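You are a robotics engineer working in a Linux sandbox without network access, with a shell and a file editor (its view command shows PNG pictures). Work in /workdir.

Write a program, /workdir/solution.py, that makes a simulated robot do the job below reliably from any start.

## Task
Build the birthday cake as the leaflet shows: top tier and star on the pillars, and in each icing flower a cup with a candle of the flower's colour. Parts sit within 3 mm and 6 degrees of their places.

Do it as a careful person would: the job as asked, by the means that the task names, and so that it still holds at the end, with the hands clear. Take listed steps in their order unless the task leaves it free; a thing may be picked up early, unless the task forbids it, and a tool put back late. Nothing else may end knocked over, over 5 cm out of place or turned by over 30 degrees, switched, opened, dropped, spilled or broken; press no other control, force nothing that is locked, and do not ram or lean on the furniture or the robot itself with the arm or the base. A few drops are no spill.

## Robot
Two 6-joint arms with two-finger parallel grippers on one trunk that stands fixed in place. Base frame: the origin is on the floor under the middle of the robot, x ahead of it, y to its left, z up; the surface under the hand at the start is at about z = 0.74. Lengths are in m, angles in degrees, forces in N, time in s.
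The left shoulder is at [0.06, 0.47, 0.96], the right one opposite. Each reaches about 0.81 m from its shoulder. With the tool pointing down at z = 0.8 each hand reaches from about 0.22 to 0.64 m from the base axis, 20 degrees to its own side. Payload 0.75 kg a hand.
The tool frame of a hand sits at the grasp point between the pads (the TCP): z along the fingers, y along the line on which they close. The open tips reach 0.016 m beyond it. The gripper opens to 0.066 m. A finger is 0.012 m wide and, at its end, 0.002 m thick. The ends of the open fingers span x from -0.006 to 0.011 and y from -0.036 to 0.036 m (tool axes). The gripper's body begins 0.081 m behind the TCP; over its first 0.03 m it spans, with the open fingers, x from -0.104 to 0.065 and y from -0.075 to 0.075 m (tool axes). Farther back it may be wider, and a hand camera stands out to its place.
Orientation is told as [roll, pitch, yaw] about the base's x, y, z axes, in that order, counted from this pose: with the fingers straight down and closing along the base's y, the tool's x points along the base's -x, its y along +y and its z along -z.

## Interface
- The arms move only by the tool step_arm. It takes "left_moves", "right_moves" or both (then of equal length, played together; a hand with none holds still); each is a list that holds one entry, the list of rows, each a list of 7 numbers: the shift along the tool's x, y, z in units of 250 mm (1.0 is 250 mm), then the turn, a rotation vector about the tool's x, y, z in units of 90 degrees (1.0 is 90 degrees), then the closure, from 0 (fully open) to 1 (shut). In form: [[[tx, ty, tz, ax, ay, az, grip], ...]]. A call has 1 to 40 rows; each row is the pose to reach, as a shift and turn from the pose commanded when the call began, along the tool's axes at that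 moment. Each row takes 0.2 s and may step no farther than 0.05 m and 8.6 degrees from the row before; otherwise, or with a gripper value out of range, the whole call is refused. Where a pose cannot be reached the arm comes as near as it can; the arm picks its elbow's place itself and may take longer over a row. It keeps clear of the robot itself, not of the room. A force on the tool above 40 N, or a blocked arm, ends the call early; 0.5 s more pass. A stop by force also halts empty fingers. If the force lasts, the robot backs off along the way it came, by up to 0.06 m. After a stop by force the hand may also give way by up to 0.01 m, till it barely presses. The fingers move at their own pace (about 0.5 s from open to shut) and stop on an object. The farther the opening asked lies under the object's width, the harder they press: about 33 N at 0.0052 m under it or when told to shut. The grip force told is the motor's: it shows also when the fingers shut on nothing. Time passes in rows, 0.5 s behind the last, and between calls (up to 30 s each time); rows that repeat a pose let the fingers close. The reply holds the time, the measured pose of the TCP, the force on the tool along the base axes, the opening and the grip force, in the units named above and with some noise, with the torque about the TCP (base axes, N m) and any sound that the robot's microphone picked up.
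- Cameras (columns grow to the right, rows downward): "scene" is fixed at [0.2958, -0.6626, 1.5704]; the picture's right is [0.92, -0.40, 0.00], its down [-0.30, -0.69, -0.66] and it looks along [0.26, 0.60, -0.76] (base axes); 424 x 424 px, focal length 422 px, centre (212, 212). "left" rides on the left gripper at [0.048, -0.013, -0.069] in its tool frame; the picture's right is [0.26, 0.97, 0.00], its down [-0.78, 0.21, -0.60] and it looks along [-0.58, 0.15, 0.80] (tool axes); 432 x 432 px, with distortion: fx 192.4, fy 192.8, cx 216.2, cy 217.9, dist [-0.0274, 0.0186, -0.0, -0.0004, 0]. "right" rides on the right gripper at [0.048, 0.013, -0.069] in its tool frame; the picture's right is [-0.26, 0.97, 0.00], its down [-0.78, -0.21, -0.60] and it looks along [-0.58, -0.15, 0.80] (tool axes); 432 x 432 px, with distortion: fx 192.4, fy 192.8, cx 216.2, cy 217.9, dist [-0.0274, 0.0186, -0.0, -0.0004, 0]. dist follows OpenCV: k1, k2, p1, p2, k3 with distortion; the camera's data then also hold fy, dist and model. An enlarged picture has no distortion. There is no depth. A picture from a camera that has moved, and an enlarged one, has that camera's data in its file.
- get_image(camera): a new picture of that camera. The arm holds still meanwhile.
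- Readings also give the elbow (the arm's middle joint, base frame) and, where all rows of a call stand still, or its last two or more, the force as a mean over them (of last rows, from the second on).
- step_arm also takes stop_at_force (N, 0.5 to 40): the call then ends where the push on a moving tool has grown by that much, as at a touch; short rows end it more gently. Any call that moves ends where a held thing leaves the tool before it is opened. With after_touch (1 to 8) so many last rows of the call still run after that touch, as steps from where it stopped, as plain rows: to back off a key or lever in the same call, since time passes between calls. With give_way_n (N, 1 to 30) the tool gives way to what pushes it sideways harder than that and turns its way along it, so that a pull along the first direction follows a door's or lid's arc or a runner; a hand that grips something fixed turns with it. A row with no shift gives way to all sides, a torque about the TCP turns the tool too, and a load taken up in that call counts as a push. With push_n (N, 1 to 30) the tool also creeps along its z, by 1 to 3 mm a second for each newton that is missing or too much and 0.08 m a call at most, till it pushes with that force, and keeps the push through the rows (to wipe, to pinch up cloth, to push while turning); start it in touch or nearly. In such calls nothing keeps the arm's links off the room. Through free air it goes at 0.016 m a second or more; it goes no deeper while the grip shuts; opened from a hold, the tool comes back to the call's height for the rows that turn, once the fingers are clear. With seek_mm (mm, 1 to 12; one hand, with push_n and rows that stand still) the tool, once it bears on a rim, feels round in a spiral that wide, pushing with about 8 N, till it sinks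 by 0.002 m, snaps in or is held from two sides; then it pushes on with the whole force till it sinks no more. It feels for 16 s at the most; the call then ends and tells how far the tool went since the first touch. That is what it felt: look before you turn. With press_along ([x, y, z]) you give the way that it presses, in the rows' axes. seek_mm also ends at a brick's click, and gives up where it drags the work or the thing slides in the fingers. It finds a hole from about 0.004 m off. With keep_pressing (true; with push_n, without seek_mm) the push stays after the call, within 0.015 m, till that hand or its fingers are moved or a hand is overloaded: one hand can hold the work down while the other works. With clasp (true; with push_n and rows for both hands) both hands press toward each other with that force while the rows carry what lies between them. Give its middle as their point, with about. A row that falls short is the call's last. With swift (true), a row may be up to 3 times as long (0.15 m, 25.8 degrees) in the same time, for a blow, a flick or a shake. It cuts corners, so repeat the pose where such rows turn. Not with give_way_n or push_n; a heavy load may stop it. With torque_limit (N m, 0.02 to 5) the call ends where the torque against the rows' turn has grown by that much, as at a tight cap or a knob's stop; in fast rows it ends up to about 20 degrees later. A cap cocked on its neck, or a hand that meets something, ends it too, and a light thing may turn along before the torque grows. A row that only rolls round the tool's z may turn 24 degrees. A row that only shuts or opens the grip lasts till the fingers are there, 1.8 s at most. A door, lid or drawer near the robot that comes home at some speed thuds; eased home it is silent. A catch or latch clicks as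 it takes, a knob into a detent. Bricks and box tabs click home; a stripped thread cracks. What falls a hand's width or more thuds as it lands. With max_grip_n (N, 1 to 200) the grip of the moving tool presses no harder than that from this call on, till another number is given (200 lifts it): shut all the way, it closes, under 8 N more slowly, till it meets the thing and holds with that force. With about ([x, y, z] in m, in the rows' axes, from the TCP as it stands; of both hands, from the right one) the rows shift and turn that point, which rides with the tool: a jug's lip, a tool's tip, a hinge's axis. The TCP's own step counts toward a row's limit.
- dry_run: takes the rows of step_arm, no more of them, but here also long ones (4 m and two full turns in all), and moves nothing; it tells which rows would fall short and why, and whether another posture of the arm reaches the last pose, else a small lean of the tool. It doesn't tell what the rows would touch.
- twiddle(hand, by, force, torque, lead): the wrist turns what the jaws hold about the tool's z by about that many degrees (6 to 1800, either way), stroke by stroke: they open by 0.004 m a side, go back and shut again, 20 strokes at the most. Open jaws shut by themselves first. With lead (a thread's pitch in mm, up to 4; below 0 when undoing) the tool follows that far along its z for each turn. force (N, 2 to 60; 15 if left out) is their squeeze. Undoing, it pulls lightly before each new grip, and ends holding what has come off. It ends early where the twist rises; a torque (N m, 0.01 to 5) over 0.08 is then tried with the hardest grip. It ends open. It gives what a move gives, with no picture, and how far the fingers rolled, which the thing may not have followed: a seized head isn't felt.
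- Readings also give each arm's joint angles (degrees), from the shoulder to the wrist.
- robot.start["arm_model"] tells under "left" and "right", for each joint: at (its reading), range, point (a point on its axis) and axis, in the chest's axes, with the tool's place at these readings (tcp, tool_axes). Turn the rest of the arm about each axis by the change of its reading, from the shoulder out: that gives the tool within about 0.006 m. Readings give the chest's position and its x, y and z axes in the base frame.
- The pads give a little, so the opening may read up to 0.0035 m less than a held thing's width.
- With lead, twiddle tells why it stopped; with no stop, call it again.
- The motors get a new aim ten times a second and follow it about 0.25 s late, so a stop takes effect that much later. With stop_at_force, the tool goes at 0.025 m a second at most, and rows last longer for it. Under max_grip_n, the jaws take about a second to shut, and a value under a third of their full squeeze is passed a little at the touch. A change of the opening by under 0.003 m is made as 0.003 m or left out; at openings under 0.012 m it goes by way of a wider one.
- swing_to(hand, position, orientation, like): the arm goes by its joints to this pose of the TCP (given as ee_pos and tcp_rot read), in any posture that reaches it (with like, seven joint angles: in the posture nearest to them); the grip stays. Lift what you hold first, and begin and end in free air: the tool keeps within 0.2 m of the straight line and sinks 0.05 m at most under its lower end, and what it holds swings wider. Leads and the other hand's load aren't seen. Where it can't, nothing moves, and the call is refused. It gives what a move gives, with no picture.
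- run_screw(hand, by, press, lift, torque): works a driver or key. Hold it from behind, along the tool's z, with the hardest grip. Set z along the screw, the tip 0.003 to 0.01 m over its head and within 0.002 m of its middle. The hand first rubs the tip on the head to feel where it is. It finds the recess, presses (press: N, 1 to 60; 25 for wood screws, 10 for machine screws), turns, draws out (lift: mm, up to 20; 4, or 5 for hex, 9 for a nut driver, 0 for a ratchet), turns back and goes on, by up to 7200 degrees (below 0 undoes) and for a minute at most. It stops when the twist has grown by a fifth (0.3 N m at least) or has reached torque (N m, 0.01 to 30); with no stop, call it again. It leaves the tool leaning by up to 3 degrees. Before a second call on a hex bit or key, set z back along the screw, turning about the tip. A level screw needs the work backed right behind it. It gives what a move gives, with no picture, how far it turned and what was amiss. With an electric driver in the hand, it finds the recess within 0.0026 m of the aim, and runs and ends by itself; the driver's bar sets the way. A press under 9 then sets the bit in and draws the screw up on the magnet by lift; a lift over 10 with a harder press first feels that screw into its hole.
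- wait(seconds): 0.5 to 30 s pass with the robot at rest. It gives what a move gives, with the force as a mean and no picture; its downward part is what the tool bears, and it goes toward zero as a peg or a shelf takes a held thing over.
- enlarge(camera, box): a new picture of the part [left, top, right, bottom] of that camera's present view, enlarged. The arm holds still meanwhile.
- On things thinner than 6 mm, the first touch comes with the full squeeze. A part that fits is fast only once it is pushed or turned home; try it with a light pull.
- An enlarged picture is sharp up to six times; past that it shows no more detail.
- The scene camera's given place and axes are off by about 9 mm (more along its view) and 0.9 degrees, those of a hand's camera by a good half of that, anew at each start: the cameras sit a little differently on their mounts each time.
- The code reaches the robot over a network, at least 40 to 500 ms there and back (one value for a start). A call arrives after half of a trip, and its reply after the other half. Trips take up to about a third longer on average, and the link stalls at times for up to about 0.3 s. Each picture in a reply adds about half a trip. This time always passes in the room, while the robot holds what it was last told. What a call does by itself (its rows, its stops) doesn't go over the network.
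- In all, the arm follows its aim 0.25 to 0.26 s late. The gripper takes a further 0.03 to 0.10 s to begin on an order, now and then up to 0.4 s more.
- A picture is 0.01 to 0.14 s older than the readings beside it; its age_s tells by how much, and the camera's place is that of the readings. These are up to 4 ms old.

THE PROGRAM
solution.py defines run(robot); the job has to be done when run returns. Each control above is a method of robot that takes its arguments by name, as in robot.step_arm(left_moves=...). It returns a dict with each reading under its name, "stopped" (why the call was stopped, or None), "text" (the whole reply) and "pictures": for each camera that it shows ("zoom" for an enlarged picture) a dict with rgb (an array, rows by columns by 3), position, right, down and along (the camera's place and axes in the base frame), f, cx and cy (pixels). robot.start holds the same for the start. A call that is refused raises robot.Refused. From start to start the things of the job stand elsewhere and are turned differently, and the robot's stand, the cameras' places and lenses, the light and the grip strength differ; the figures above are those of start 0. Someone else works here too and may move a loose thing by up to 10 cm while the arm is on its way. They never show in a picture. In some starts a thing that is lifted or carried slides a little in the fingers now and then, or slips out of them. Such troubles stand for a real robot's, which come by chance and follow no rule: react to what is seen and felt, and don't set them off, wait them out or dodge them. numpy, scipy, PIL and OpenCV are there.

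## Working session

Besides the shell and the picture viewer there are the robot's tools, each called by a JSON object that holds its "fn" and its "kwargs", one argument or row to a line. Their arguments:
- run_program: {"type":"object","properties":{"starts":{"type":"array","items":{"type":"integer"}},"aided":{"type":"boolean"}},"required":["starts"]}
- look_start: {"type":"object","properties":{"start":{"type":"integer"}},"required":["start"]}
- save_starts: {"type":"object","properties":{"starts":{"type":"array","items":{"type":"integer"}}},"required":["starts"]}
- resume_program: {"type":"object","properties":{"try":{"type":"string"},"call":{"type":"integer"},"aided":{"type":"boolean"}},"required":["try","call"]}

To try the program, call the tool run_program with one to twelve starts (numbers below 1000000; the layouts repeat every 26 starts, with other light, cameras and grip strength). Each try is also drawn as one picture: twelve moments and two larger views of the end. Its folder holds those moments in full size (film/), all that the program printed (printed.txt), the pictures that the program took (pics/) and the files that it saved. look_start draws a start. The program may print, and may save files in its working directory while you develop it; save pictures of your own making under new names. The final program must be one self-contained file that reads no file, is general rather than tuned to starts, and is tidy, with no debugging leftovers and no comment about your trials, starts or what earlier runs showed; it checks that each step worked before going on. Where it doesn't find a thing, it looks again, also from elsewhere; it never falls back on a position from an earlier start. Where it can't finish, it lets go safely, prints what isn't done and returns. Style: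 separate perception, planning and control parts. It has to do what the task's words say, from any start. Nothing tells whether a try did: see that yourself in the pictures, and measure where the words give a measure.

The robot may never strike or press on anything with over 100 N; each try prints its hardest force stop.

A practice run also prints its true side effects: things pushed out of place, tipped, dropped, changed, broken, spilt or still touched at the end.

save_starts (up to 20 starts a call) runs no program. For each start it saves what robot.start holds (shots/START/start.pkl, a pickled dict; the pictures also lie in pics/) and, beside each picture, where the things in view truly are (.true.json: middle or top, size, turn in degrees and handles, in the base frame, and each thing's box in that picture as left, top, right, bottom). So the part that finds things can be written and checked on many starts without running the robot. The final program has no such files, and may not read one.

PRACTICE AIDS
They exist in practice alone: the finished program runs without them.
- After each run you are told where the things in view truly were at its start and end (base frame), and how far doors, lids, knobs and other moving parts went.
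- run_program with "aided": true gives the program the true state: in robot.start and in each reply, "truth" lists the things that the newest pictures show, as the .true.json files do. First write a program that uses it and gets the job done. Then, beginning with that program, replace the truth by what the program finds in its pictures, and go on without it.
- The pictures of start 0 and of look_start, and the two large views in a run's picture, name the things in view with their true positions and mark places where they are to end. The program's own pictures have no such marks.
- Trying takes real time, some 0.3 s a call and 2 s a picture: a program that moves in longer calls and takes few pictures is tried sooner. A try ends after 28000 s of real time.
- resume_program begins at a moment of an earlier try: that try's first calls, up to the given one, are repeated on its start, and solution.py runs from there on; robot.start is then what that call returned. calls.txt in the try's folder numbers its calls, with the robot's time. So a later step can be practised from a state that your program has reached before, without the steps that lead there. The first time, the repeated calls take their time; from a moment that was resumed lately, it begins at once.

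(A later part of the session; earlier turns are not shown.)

```bash
cd /workdir; ls; ls dev | tr '\n' ' '; wc src/*.py; cat dev/build.sh; cat dev/x8.py; cat dev/shim.py
```

```text
dev
mont.py
pics
runs
shots
solution.py
src
start0
build.sh caketop.npy cal1.py cal2.py cal3.py cal4.py cal_0.pkl cal_1.pkl common.py e1.py e10.py e2.py e3.py e4.py e40.py e41.py e42.py e43.py e44.py e45.py e46.py e47.py e5.py e6.py e7.py e8.py e9.py ed.py edges.json feas.py fine.pkl fr.py gripview.py kin.py lg.py lg.sh lib.py obs5.pkl old_h_job.py old_i_handling.py partview.py prof.py res.sh sb.sh seqs.pkl shim.py show.py sight6.pkl sim.py src_v1 src_v2 src_v3 src_v4 src_v5 src_v6 src_v7 src_v8 src_v9 t1.py t10.py t11.py t12.py t13.py t14.py t15.py t16.py t17.py t18.py t19.py t2.py t20.py t21.py t22.py t23.py t24.py t25.py t26.py t27.py t28.py t29.py t3.py t30.py t31.py t32.py t33.py t34.py t35.py t36.py t37.py t38.py t39.py t4.py t40.py t41.py t42.py t43.py t44.py t45.py t46.py t47.py t48.py t49.py t5.py t50.py t51.py t52.py t53.py t54.py t55.py t56.py t57.py t58.py t59.py t6.py t60.py t61.py t62.py t63.py t64.py t65.py t66.py t67.py t68.py t69.py t7.py t70.py t71.py t72.py t73.py t74.py t75.py t76.py t77.py t78.py t79.py t8.py t80.py t81.py t82.py t83.py t84.py t85.py t86.py t87.py t88.py t89.py t9.py t90.py t91.py t92.py t93.py t94.py t95.py t96.py t97.py t98.py t99.py truth.py verdict.py worlds x0.py x1.py x10.py x11.py x12.py x13.py x14.py x2.py x3.py x4.py x5.py x6.py x7.py x8.py x9.py xr.py    219   1180   9223 src/a_geometry.py
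   513   3386  24826 src/b_models.py
   219   1463  12034 src/c_fitting.py
   402   2728  21830 src/d_finding.py
   206   1362  10786 src/f_planning.py
   419   2850  24279 src/g_moves.py
   312   1830  15454 src/h_control.py
   398   2174  20316 src/i_scout.py
   164    881   8525 src/j_handling.py
   157    618   6828 src/k_job.py
  3009  18472 154101 total
#!/bin/bash
cd /workdir; cat src/[a-z]_*.py dev/shim.py dev/$1 > solution.py; python3 -c "import ast;ast.parse(open('/workdir/solution.py').read())"
def main(robot):
    job=Job(robot); setjob(job); job.build(); job.finish()
    print('# setbacks',job.setbacks,'undone',[str(p) for p in job.world.places if not p.part])
run=dev(main)


# ---- dev shim
import pickle,time,traceback,io,sys
np.set_printoptions(precision=3,suppress=True,linewidth=200)
class Rec:
    def __init__(s,robot): s.r=robot; s.start=robot.start; s.Refused=robot.Refused; s.log=[]; s.n=0; s.truth=list(robot.start.get('truth',[])); s.t=0; s.real=0; s.marks=[]
    def __getattr__(s,name):
        def f(**k):
            t=time.time()
            try: r=getattr(s.r,name)(**k)
            except s.Refused as e: s.log.append(dict(name=name,args=k,refused=str(e))); raise
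            s.real+=time.time()-t; s.t=r.get('t',s.t)
            if r.get('pictures'): s.n+=1
            if r.get('truth'): s.truth=r['truth']
            small={**r,'pictures':{c:{**p,'rgb':s.n} for c,p in r.get('pictures',{}).items()}}
            if r.get('stopped') or 'sound' in r.get('text','') or 'hear' in r.get('text',''): print('   !',len(s.log)+1,name,r.get('stopped'),[l for l in r['text'].split('\n') if 'left_' not in l and 'right_' not in l and 'chest' not in l][1:])
            s.log.append(dict(name=name,args=k,reply=small,dt=time.time()-t)); return r
        return f
_NAMED={id(v):k for k,v in list(globals().items()) if isinstance(v,Shape)}; _NAMED.update({id(v):'KINDS:'+k for k,v in KINDS.items()})
class _P(pickle.Pickler):
    def persistent_id(s,o):
        if id(o) in _NAMED: return _NAMED[id(o)]
        if isinstance(o,np.ndarray) and o.shape==(432,432,3): return 'BLANK'
        if isinstance(o,type) and globals().get(o.__name__) is o: return o.__name__
        if type(o).__name__ in('Rec','Replay'): return 'REC'
class _U(pickle.Unpickler):
    def persistent_load(s,k): return np.zeros((432,432,3),np.uint8) if k=='BLANK' else KINDS[k[6:]] if k.startswith('KINDS:') else globals().get(k,STAND)
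Kinematics.told_offsets=np.zeros((2,3)); Job.impasses=0; Place.given_up=False; Part.snags=0; Job.pusher=None; Job.passes=0; Arm.balance=None; View.balance=np.ones(3); World.table_edge=None; World.backdrop=[]; Pilot.zones=[]
def dumps(o): b=io.BytesIO(); _P(b).dump(o); return b.getvalue()
def loads(b):
    o=_U(io.BytesIO(b)).load()
    for a in (o.rig.arms if isinstance(o,Job) else ()):
        if getattr(a,'camera_offsets',None): a.kinematics.told_offsets=np.array([np.median(a.camera_offsets,axis=0),np.zeros(3)]); a.camera_offsets=None
    return o
REC=None
def mark(tag,o=None): REC.marks.append((len(REC.log),tag,dumps(o)))
def dev(main):
    def run(robot):
        global REC
        REC=Rec(robot); t=time.time(); c=time.process_time(); out=sys.stdout; sys.stdout=buf=io.StringIO()
        try: main(REC)
        except Exception: print(traceback.format_exc()[-1500:])
        sys.stdout=out; open('full.txt','w').write(buf.getvalue()); print(''.join(l for l in buf.getvalue().splitlines(True) if l.startswith(('#','   !','Traceback')) or 'Error' in l)[-200:])
        print(f'calls {len(REC.log)} pics {REC.n} sim {REC.t:.0f} real {time.time()-t:.0f} in calls {REC.real:.0f}')
        pickle.dump(dict(start={**robot.start,'pictures':{c:{**p,'rgb':0} for c,p in robot.start.get('pictures',{}).items()}},log=REC.log,marks=REC.marks),open('rec.pkl','wb'))
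    return run
def resumed(robot,d,tag,index=0):
    r=pickle.load(open(f'/workdir/runs/{d}/rec.pkl','rb')); job=loads([m for m in r['marks'] if m[1]==tag][index][2]); job.rig.robot=robot
    setjob(job); return job,r
def alltruth(r):
    out=[]
    for l in [r['start']]+[l.get('reply',{}) for l in r['log']]:
        for t in l.get('truth',[]) or []:
            if not any(o['name']==t['name'] and np.linalg.norm(np.subtract(o['centre'],t['centre']))<.004 for o in out): out.append(t)
    return out
def truthframe(job,T):
    c=[t for t in T if 'iced' in t['name']][0]; P=job.world.cake.pose; yaw=yaw_of(P)+wrap(c['yaw']*DEG-yaw_of(P),np.pi)
    return P@inverse(planar(*c['centre'][:2],CAKE_TOP,yaw))
def slim(v):
    import copy
    w=copy.copy(v); w.rgb=w.smooth=None; return w
def LOG(tag,*a,extra=()):
    if REC is None: return
    out=[]
    for x in a:
        if isinstance(x,View): mark('view',(tag,slim(x),[Thing(t.name,t.shape,t.pose) for t in JOB.world.things()+list(extra)+[r.load for r in JOB.rig.arms if r.load]]))
        elif isinstance(x,Guess): out.append(f'[{x.score:.2f}/{x.seen:.0f}]')
        elif isinstance(x,np.ndarray) and x.shape==(6,) and not tag.startswith('down'): out.append(' '.join(f'{v:.1f}' for v in x[:3]/MM)+' / '+' '.join(f'{v:.1f}' for v in x[3:]/DEG)+';')
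        elif isinstance(x,np.ndarray): out.append(' '.join(f'{v:.1f}' for v in x.ravel())+';')
        elif isinstance(x,float): out.append(f'{x:.4g}' if abs(x)<.1 else f'{x:.2f}')
        else: out.append(str(x))
    if tag.startswith('  '): print(tag.strip()[0]+':',*out,end=' ')
    elif out: print(len(REC.log),tag,*out)
def setjob(j):
    global JOB; JOB=j
_picture=Rig.picture
def _pic(self,*a,**k):
    v=_picture(self,*a,**k); v.n=REC.n; return v
Rig.picture=_pic
def CHECKPOINT(tag):
    if REC is not None: mark(tag,JOB); print(f'@{len(REC.log)}',end=' ')
```

```bash
cd /workdir; cp -r src dev/src_v10; cat src/h_control.py
```

```text
# ======================================================================================
# Control: the arms with their soft, sticking joints, and their cameras
# ======================================================================================

GIVE = np.array([1.7, 0.0, 0.75, 2.8, 1.2, 0.0]) * DEG    # of each joint to a push on the cake, per metre of lever


class Lost(Trouble):
    """A part is not where it was, in the fingers or on the table."""

    def __init__(self, part, message):
        super().__init__(f"a {part.name} {message}")
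        self.part = part


class Arm:
    """What is known of one arm: its readings, what it was last told, and what it holds."""

    def __init__(self, hand, readings):
        self.hand, self.kinematics = hand, Kinematics(hand)
        self.home = np.array([-10 if hand == "left" else 10, -15, 92, 0, 88, 0]) * DEG
        self.q, self.closure, self.squeeze = None, 0.0, 200
        self.load, self.hold = None, None    # a held part, and its pose in the tool frame
        self.grip = None                     # how it is held
        self.lens, self.balance = readings["pictures"][hand], None
        self.update(readings)
        self.guess_command()

    def update(self, readings):
        told = Rotation.from_euler("xyz", readings[f"{self.hand}_tcp_rot"], degrees=True).as_matrix()
        tool = make_pose(told, readings[f"{self.hand}_ee_pos"]) @ TOOL_DOWN
        self.q = self.kinematics.read(readings[f"{self.hand}_joint angles"], tool)
        self.opening = readings[f"{self.hand}_opening"]

    def guess_command(self):
        """After a stop the command is not known exactly; the next journey sets it anew."""
        self.command = self.kinematics.nominal(self.q - self.kinematics.friction(self.q).mean(0))
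        self.sure, self.band_errors = False, np.zeros((2, 6))

    @property
    def tool(self):
        return self.kinematics.tool(self.q)

    @property
    def eye(self):
        return apply(self.tool, self.kinematics.eye()[:3, 3])

    @property
    def aim(self):
        return self.kinematics.nominal_joints(self.command)

    @property
    def held_down(self):
        """How far the tool is below where friction alone could keep it."""
        free = self.aim + np.clip(self.q - self.aim, *self.kinematics.friction(self.q))
        return (self.kinematics.tool(free) - self.tool)[2, 3]

    def levers(self, point):
        """How a point of the tool moves with each joint (rows)."""
        places = apply(self.kinematics.tool(self.q + np.vstack([np.zeros(6), np.eye(6) * 1e-4])), point)
        return (places[1:] - places[0]) / 1e-4

    def postures(self, tools):
        """Joint readings for tool poses, even a little outside the working ranges."""
        q = self.kinematics.nominal_joints(inverse(self.kinematics.base()) @ np.array(tools))
        if np.isnan(q).any():
            raise Trouble(f"the {self.hand} arm cannot reach so far")
        return q - self.kinematics.errors[:6]

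    def band(self, q):
        return [edge + error for edge, error in zip(self.kinematics.friction(q), self.band_errors)]

    def learn_band(self, moved):
        """A joint that has just moved rests at the trailing edge of its friction band."""
        off, (low, high) = self.q - self.aim, self.band(self.q)
        trailing = [(moved > 0.08 * DEG) & (2 * off < low + high), (moved < -0.08 * DEG) & (2 * off > low + high)]
        trust = np.where([off < low, off > high], 0.8, 0.4 * np.array(trailing))
        self.band_errors = np.clip(self.band_errors + trust * (off - [low, high]), -1.5 * DEG, 1.5 * DEG)
        if np.abs(moved).max() > 8 * DEG:
            self.band_errors *= 0.3

    def aims_for(self, postures):
        """Aims that draw the joints through the postures in spite of weight and friction."""
        postures = np.vstack([self.q, postures])
        low, high = self.band(postures)
        shares = [np.clip((self.q - self.aim - low[0]) / (high[0] - low[0]), 0, 1)]
        for step in np.diff(postures, axis=0):
            shares.append(np.clip(shares[-1] - step / (0.1 * DEG), 0, 1))
        return (postures - low - np.array(shares) * (high - low))[1:]

    def command_for(self, point, goal):
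        """The command, shifted but not turned, that brings a point of the tool towards a goal."""
        probes = np.vstack([np.zeros(3), np.eye(3) * MM])
        aims = self.kinematics.nominal_joints(shift(probes) @ self.command)
        by_shift, by_joint, way = (aims[1:] - aims[0]).T / MM, self.levers(point).T, goal - apply(self.tool, point)
        off, (low, high), step = self.q - aims[0], self.band(self.q), np.zeros(3)
        for _ in range(30):
            pulled = off - by_shift @ step
            moved = np.clip(pulled, np.minimum(low, off), np.maximum(high, off)) - pulled
            step += 0.6 * (way - by_joint @ moved)
        if not np.isfinite(step).all():
            raise Trouble(f"the {self.hand} arm is at the end of its reach")
        return shift(step) @ self.command

    def true_camera(self, told):
        """The true pose of the camera for the pose that a picture is told with."""
        return self.kinematics.tool(self.kinematics.joints_at(told)) @ self.kinematics.eye()


def told_pose(picture):
    axes = np.array([picture["right"], picture["down"], picture["along"]]).T
    return make_pose(Rotation.from_matrix(axes).as_matrix(), picture["position"])


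class Rig:
    """Moves the arms and takes their pictures."""

    def __init__(self, robot):
        self.robot = robot
        self.arms = [Arm(hand, robot.start) for hand in HANDS]
        self.moves = 0

    def other(self, arm):
        return self.arms[arm is self.arms[0]]

    def call(self, name, **arguments):
        try:
            reply = getattr(self.robot, name)(**arguments)
        except self.robot.Refused as refusal:
            raise Trouble(f"{name} was refused: {refusal}") from None
        if "left_ee_pos" in reply:
            self.moves += 1
            for arm in self.arms:
                arm.update(reply)
                if arm.load:
                    arm.load.pose = arm.tool @ arm.hold
        return reply

    def play(self, commands, **options):
        """Sends rows of commanded poses, given for one arm or, equally many, for both."""
        for first in range(0, len(next(iter(commands.values()))), 40):
            moves, before = {}, {arm: arm.q for arm in commands}
            for arm, poses in commands.items():
                poses = np.array(poses[first:first + 40])
                steps = difference(inverse(arm.command) @ poses, np.eye(4)) / np.repeat([0.25, np.pi / 2], 3)
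                moves[f"{arm.hand}_moves"] = [np.c_[steps, [arm.closure] * len(steps)].tolist()]
            reply = self.call("step_arm", **moves, **options)
            for arm, poses in commands.items():
                arm.command = poses[first:first + 40][-1]
                arm.learn_band(arm.q - before[arm])
                if reply["stopped"] or "out of reach" in reply["text"]:
                    arm.guess_command()
            for arm in self.arms:
                if arm.load and not arm.grip.is_met_at(arm.opening, 0.3):
                    part, arm.load = arm.load, None
                    raise Lost(part, "slipped out of the fingers")
            if reply["stopped"]:
                raise Trouble(f"the arm was stopped: {reply['stopped']}")
            for arm in commands if "out of reach" in reply["text"] else ():
                self.resume(arm)

    def rows(self, arm, postures, pace):
        """Commanded poses that lead through the postures at a pace (metres a row)."""
        aims = np.vstack([arm.aim, arm.aims_for(postures)])
        aims = np.vstack([np.linspace(a, b, 4, endpoint=False) for a, b in zip(aims, aims[1:])] + [aims[-1]])
        poses = arm.kinematics.nominal(aims)
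        steps = difference(poses[1:], poses[:-1])
        effort = np.max([length(steps[:, :3]) / pace, length(steps[:, 3:]) / (8 * DEG),
                         np.abs(np.diff(aims, axis=0)).max(1) / (12 * DEG)], axis=0)
        effort = np.r_[0, np.cumsum(effort + 1e-9)]
        at = np.linspace(0, effort[-1], int(effort[-1]) + 2)[1:]
        return list(arm.kinematics.nominal(np.stack([np.interp(at, effort, a) for a in aims.T], -1)))

    def travel(self, arm, waypoints, pace=0.045):
        """Goes through free air, evenly by the joints from each posture to the next."""
        self.resume(arm)
        for goal in waypoints:
            self.play({arm: self.rows(arm, np.linspace(arm.q, goal, 12)[1:], pace)})

    def resume(self, arm):
        """Makes the command known again by naming a pose where the arm stands."""
        if not arm.sure:
            aim = arm.q - arm.kinematics.friction(arm.q).mean(0)
            pose = arm.kinematics.nominal(aim)
            angles = Rotation.from_matrix((pose @ TOOL_DOWN)[:3, :3]).as_euler("xyz", degrees=True)
            self.call("swing_to", hand=arm.hand, position=pose[:3, 3].tolist(), orientation=angles.tolist(),
                      like=np.insert(np.degrees(aim * arm.kinematics.signs), 2, 0).tolist())
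            arm.command, arm.sure = pose, True

    def line(self, arm, goal, pace=0.012):
        """Moves the tool straight to a pose."""
        start = arm.tool
        way = difference(goal, start)
        shares = np.linspace(0, 1, int(length(way[:3]) / 0.004) + 3)[1:]
        self.play({arm: self.rows(arm, arm.postures([nudged(start, way * s) for s in shares]), pace)})

    def lift(self, arm, height, pace=0.012):
        self.line(arm, shift(height * Z) @ arm.tool, pace)

    def draw_out(self, arm, height):
        """Lifts a held part, at first by short steps; returns False, with the part set back, if it sticks."""
        start = arm.tool
        for step in np.array([2, 3, 4, 4, 4]) * MM:
            self.line(arm, shift(((arm.tool - start)[2, 3] + step) * Z) @ start, 0.008)
            LOG('   up', difference(arm.tool, start)[:3] / MM, float(arm.held_down / MM))
            if arm.held_down > 8 * MM:
                self.ease(arm, start)
                return False
        self.line(arm, shift(height * Z) @ start, 0.008)
        return True

    def ease(self, arm, goal):
        """Moves the tool to a pose nearby, and no longer presses or pulls."""
        arm.band_errors = np.zeros((2, 6))
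        self.line(arm, goal)

    def shove(self, arm, point, touch, way):
        """Pushes the cake along a level way from the tool pose of the touch; returns how far it went.

        The joints are braced for the push, and the point of the tool is aimed a little low, most where the
        load sets in. The push ends early where that point rises or is held up.
        """
        ahead, gone, lag = unit(way), 0.0, 0.0
        self.line(arm, touch)
        for count in range(40):
            if count < 2:
                arm.band_errors -= GIVE / 2 * (arm.levers(point) @ ahead)
            step, before = min(6 * MM, length(way) - gone), gone
            self.line(arm, shift((gone + step) * ahead - (4.5 if count == 1 else 3) * MM * Z) @ touch)
            off = apply(arm.tool, point) - apply(touch, point)
            gone = off @ ahead
            lag = max(0.0, lag + step - 1.3 * (gone - before))
            LOG('   shove', (off - gone * ahead) / MM, float(gone / MM), float(lag / MM))
            if gone > length(way) - 2 * MM or off[2] > 3 * MM or lag > 0.02:
                break
        return gone

    def creep(self, arm, point, goal, step):
        """One fine step of a point of the tool, steering sideways for a goal; returns where it is then."""
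        here = apply(arm.tool, point)
        aside = goal - here - (goal - here) @ unit(step) * unit(step)
        way = arm.command_for(point, here + step + 0.6 * aside)[:3, 3] - arm.command[:3, 3]
        count = int(length(way) / 0.006) + 1
        self.play({arm: [shift(way * (n + 1) / count) @ arm.command for n in range(count)]})
        return apply(arm.tool, point)

    def feed(self, arm, point, goal, stride, ahead=-Z):
        """Feeds a point of the tool ahead to a goal, steering sideways; returns the way that is left.

        The joints never turn back. A tool that falls behind is bearing on something, and ends it.
        """
        left, lag = (goal - apply(arm.tool, point)) @ ahead, 0.0
        for _ in range(40):
            if left < 0.6 * MM or lag > 4 * MM:
                break
            step, before = min(left, np.clip(left / 2, 2 * MM, stride)), left
            here = self.creep(arm, point, goal, step * ahead)
            left = (goal - here) @ ahead
            lag = max(0.0, lag + step - 1.3 * (before - left))
            LOG('   down', (here - goal) / MM, lag / MM)
        return left

    def approach(self, arm, point, goal, ahead=-Z):
        """Comes up to a tool pose along a direction; returns the way that is left."""
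        way = (goal - arm.tool)[:3, 3] @ ahead
        for gone in (0.007, 0.014):
            self.line(arm, shift((gone - way) * ahead) @ goal)
        return self.feed(arm, point, apply(goal, point), 0.01, ahead)

    def aim_at(self, arm, point, mouth):
        """Steers a point of the tool down to just over the mouth of a hole; returns whether it got there."""
        start = shift(mouth + 9 * MM * Z - apply(arm.tool, point)) @ arm.tool
        for _ in range(40):
            off, turned = apply(arm.tool, point) - mouth, length(difference(arm.tool, start)[3:]) > 3 * DEG
            LOG('   centre', off / MM, *['T'] * int(turned))
            if off[2] < 3.2 * MM and length(off[:2]) < 0.8 * MM and not turned:
                return True
            if off[2] < 1.5 * MM or turned:
                self.line(arm, start)
            else:
                self.creep(arm, point, mouth, -Z * np.clip(0.4 * (off[2] - 2 * MM), 0.5 * MM, 2 * MM))
        return False

    def open(self, arm, opening):
        arm.load, arm.closure = None, float(np.clip(1 - opening / FULL_OPENING, 0, 1))
        self.play({arm: [arm.command] * 2})

    def shut(self, arm, squeeze=200):
        options = {"max_grip_n": squeeze} if squeeze != arm.squeeze else {}
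        arm.closure, arm.squeeze = 1.0, squeeze
        self.play({arm: [arm.command] * 2}, **options)

    def picture(self, arm, target=None, radius=0.0):
        """A view from an arm's camera: the whole of it, or enlarged round a ball."""
        if target is None:
            picture = self.call("get_image", camera=arm.hand)["pictures"][arm.hand]
        else:
            whole = View(arm.lens, arm.tool @ arm.kinematics.eye())
            pixels = whole.project(target + radius * np.vstack([whole.pose[:3, :2].T, -whole.pose[:3, :2].T]))
            half = np.clip(np.ptp(pixels, axis=0).max() / 2, 36, whole.size.min() / 2)
            middle = np.clip(pixels.mean(0), half, whole.size - half)
            box = np.rint(np.r_[middle - half, middle + half]).astype(int).tolist()
            picture = self.call("enlarge", camera=arm.hand, box=box)["pictures"]["zoom"]
        told = told_pose(picture)
        hands = [thing for a in self.arms for thing in arm_things(a, a.q, a.opening)]
        view = View(picture, arm.true_camera(told), (arm.hand, self.moves), hands)
        if arm.balance is None and target is None:
            arm.balance = colour_balance(view)
        view.told, view.balance = told, view.balance if arm.balance is None else arm.balance
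        return view
```

```bash
cd /workdir; cat src/j_handling.py
```

```text
# ======================================================================================
# The job: handling the parts and the cake
# ======================================================================================

class Handler:
    """Takes the parts, puts them in or lays them down, and pushes the cake."""

    def __init__(self, scout):
        self.scout, self.pilot, self.rig, self.world = scout, scout.pilot, scout.rig, scout.world

    def take(self, transfer):
        """Takes a loose part, and lifts it."""
        rig, arm, part, grip = self.rig, transfer.arm, transfer.part, transfer.grip
        self.pilot.make_way(arm, part.centre)
        self.pilot.open(arm, grip.opening)
        self.pilot.hover(arm, on_its_rest(part) @ transfer.grasp, part.kind.rise)
        change = self.scout.confirm(arm, part)
        if length(change[:3]) > 5 * MM or length(change[3:]) > 6 * DEG:
            raise Trouble(f"a {part.name} has shifted")
        if not self.seize(transfer, part.pose, -Z, 7 * MM):
            self.let_go(arm, grip.opening, part.kind.rise)
            raise Lost(part, "could not be taken")
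        self.world.loose.remove(part)
        if not rig.draw_out(arm, part.kind.rise):
            part.snags += 1
            self.world.loose.append(part)
            self.let_go(arm, grip.opening, part.kind.rise)
            raise Trouble(f"a {part.name} sticks in its hole")

    def seize(self, transfer, pose, ahead, leeway):
        """Brings the open fingers round a part at a pose and shuts them; returns whether they hold it.

        They may be held up short of it by a leeway.
        """
        arm, part, goal = transfer.arm, transfer.part, pose @ transfer.grasp
        left = self.rig.approach(arm, PADS, goal, ahead)
        if left > leeway:
            LOG('blocked', part.name, difference(arm.tool, goal))
            return False
        if left > 2 * MM:
            LOG('eased', float(left / MM))
            self.rig.ease(arm, shift(-(left + 0.5 * MM) * ahead) @ goal)
        self.rig.shut(arm, part.kind.squeeze)
        LOG('gripped', part.name, difference(arm.tool, goal), arm.opening)
        if transfer.grip.is_met_at(arm.opening):
            within_pads = difference(inverse(arm.tool) @ goal, np.eye(4)) * [1, 0, 1, 0, 1, 0]
            arm.load, arm.grip, arm.hold = part, transfer.grip, twist(within_pads) @ inverse(transfer.grasp)
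        return arm.load is part

    def hand_over(self, giving):
        """Passes the held part to the other hand, in the air."""
        rig, giver, part = self.rig, giving.arm, giving.part
        taking, pose = self.meet(giving)
        taker = taking.arm
        rig.open(taker, taking.grip.opening)
        taken = self.seize(taking, pose, (pose @ taking.grasp)[:3, 2], 4 * MM)
        leaving = giver if taken else taker
        rig.open(leaving, (giving if taken else taking).grip.opening)
        rig.line(leaving, leaving.tool @ STAND_OFF)
        self.pilot.go_home(leaving)
        if not taken:
            raise Trouble(f"the {part.name} could not be handed over")

    def meet(self, giving):
        """Brings the empty hand before the part in the other one; returns how and where it is to take it."""
        giver, part, taking, taker = giving.arm, giving.part, giving.sequel, giving.sequel.arm
        self.pilot.go_home(taker)
        self.rig.open(taker, taking.grip.opening)
        self.pilot.hover(giver, giving.goal @ inverse(giver.hold), 0.0)
        for _ in range(3):
            self.pilot.hover(taker, part.pose @ taking.grasp @ STAND_OFF, 0.0)
            mismatch = self.scout.measure_offered(giver, taker)
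            taking = easiest(self.rig.arms, self.world, lambda planner: planner.receiving(giving))
            change = difference(part.pose @ taking.grasp @ STAND_OFF, taker.tool)
            LOG('meet', change, float(taking.cost))
            if length(change[:3]) < 12 * MM and length(change[3:]) < 12 * DEG:
                return taking, shift(mismatch) @ part.pose
        raise Trouble(f"the hands could not be brought together at the {part.name}")

    def let_go(self, arm, opening, rise):
        """Opens the fingers, and draws them up past the part by steps that keep them off it."""
        start = arm.tool
        self.rig.open(arm, opening)
        for share in (0.15, 0.4, 0.7, 1.0):
            self.rig.line(arm, shift(share * rise * Z) @ start)

    def lay(self, transfer):
        """Lays the held part down, and sees where it has come to rest."""
        arm, part = transfer.arm, transfer.part
        tool = shift(1 * MM * Z) @ transfer.goal @ inverse(arm.hold)
        self.pilot.make_way(arm, tool[:3, 3])
        self.pilot.hover(arm, tool, part.kind.rise)
        self.rig.approach(arm, PADS, tool)
        LOG('laid', difference(arm.tool, tool))
        part.pose = shift((transfer.goal - part.pose)[2, 3] * Z) @ part.pose
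        part.was_laid, arm.load = True, None
        self.world.loose.append(part)
        self.let_go(arm, arm.grip.opening, part.kind.rise)
        self.scout.confirm(arm, part)

    def put(self, transfer):
        """Puts the held part in its place, and sees that it sits."""
        arm, part, place = transfer.arm, transfer.part, transfer.place
        turned = self.align(transfer)
        if not self.insert(arm, place, turned):
            self.rig.line(arm, shift(part.kind.rise * Z) @ self.world.seat(place) @ turned @ inverse(arm.hold))
            raise Trouble(f"the {place} did not go in")
        part.pose, place.part = self.world.seat(place) @ turned, part
        self.let_go(arm, arm.grip.opening, part.kind.rise)
        self.scout.check_seat(place)

    def align(self, transfer):
        """Brings the held part over its place, seen by both cameras; returns its turn in the place."""
        arm, part, place, rise = transfer.arm, transfer.part, transfer.place, transfer.part.kind.rise
        watcher, cake = self.rig.other(arm), self.world.cake
        for _ in range(3):
            turned = turn(Z, yaw_of(transfer.goal) - yaw_of(cake.pose))
            self.pilot.hover(arm, transfer.goal @ inverse(arm.hold), rise)
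            self.scout.post_watcher(arm, place)
            self.scout.measure_held(arm, place)
            planned = self.world.seat(place) @ turned
            transfer = easiest(self.rig.arms, self.world, lambda planner: planner.onward(arm, [place], planned))
            change = difference(shift(rise * Z) @ transfer.goal, part.pose)
            clear = room(watcher, watcher.q, letting_go(arm, transfer.goal @ inverse(arm.hold))) > 0
            if clear and length(change[:3]) < 10 * MM and length(change[3:]) < 8 * DEG:
                return turn(Z, yaw_of(transfer.goal) - yaw_of(cake.pose))
        raise Trouble(f"the {part.name} could not be brought over its place")

    def insert(self, arm, place, turned):
        """Feeds the held part down into its place; returns whether it went in."""
        rig, part, depth = self.rig, arm.load, place.kind.depth

        def over_seat(height):
            return shift(height * Z) @ self.world.seat(place) @ turned

        for gap in (0.013, 0.009):
            rig.line(arm, over_seat(depth + gap) @ inverse(arm.hold))
        self.scout.measure_held(arm, place, thorough=True)
        LOG('aligned', difference(part.pose, over_seat(depth + gap)))
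        if lean_of(part.pose) > 4 * DEG:
            return False
        tip, point = part.kind.tip, apply(arm.hold, part.kind.tip)
        if not rig.aim_at(arm, point, apply(over_seat(depth), tip)):
            return False
        left = rig.feed(arm, point, apply(over_seat(-1 * MM), tip), 0.004) - 1 * MM
        LOG('in', left / MM, difference(part.pose, over_seat(0)))
        return left < 0.45 * depth

    def push(self, push):
        """Slides the cake by its foil."""
        rig, arm, ahead, cake = self.rig, push.arm, unit(push.way), self.world.cake
        back, gone = shift(-PUSH_GAP * ahead), 0.0
        self.pilot.go_home(rig.other(arm))
        rig.shut(arm)
        self.pilot.hover(arm, back @ push.tool, PUSH_RISE)
        if rig.approach(arm, FINGERTIP, back @ push.tool) < 3 * MM:
            gone = rig.shove(arm, FINGERTIP, push.tool, push.way)
            self.world.move_cake(shift(ahead * max(0.0, gone - 2 * MM)) @ cake.pose)
            rig.ease(arm, back @ shift(gone * ahead + 2 * MM * Z) @ push.tool)
        rig.lift(arm, PUSH_RISE)
        if gone < min(0.015, length(push.way) / 2):
            raise Trouble("the cake could not be pushed")
```

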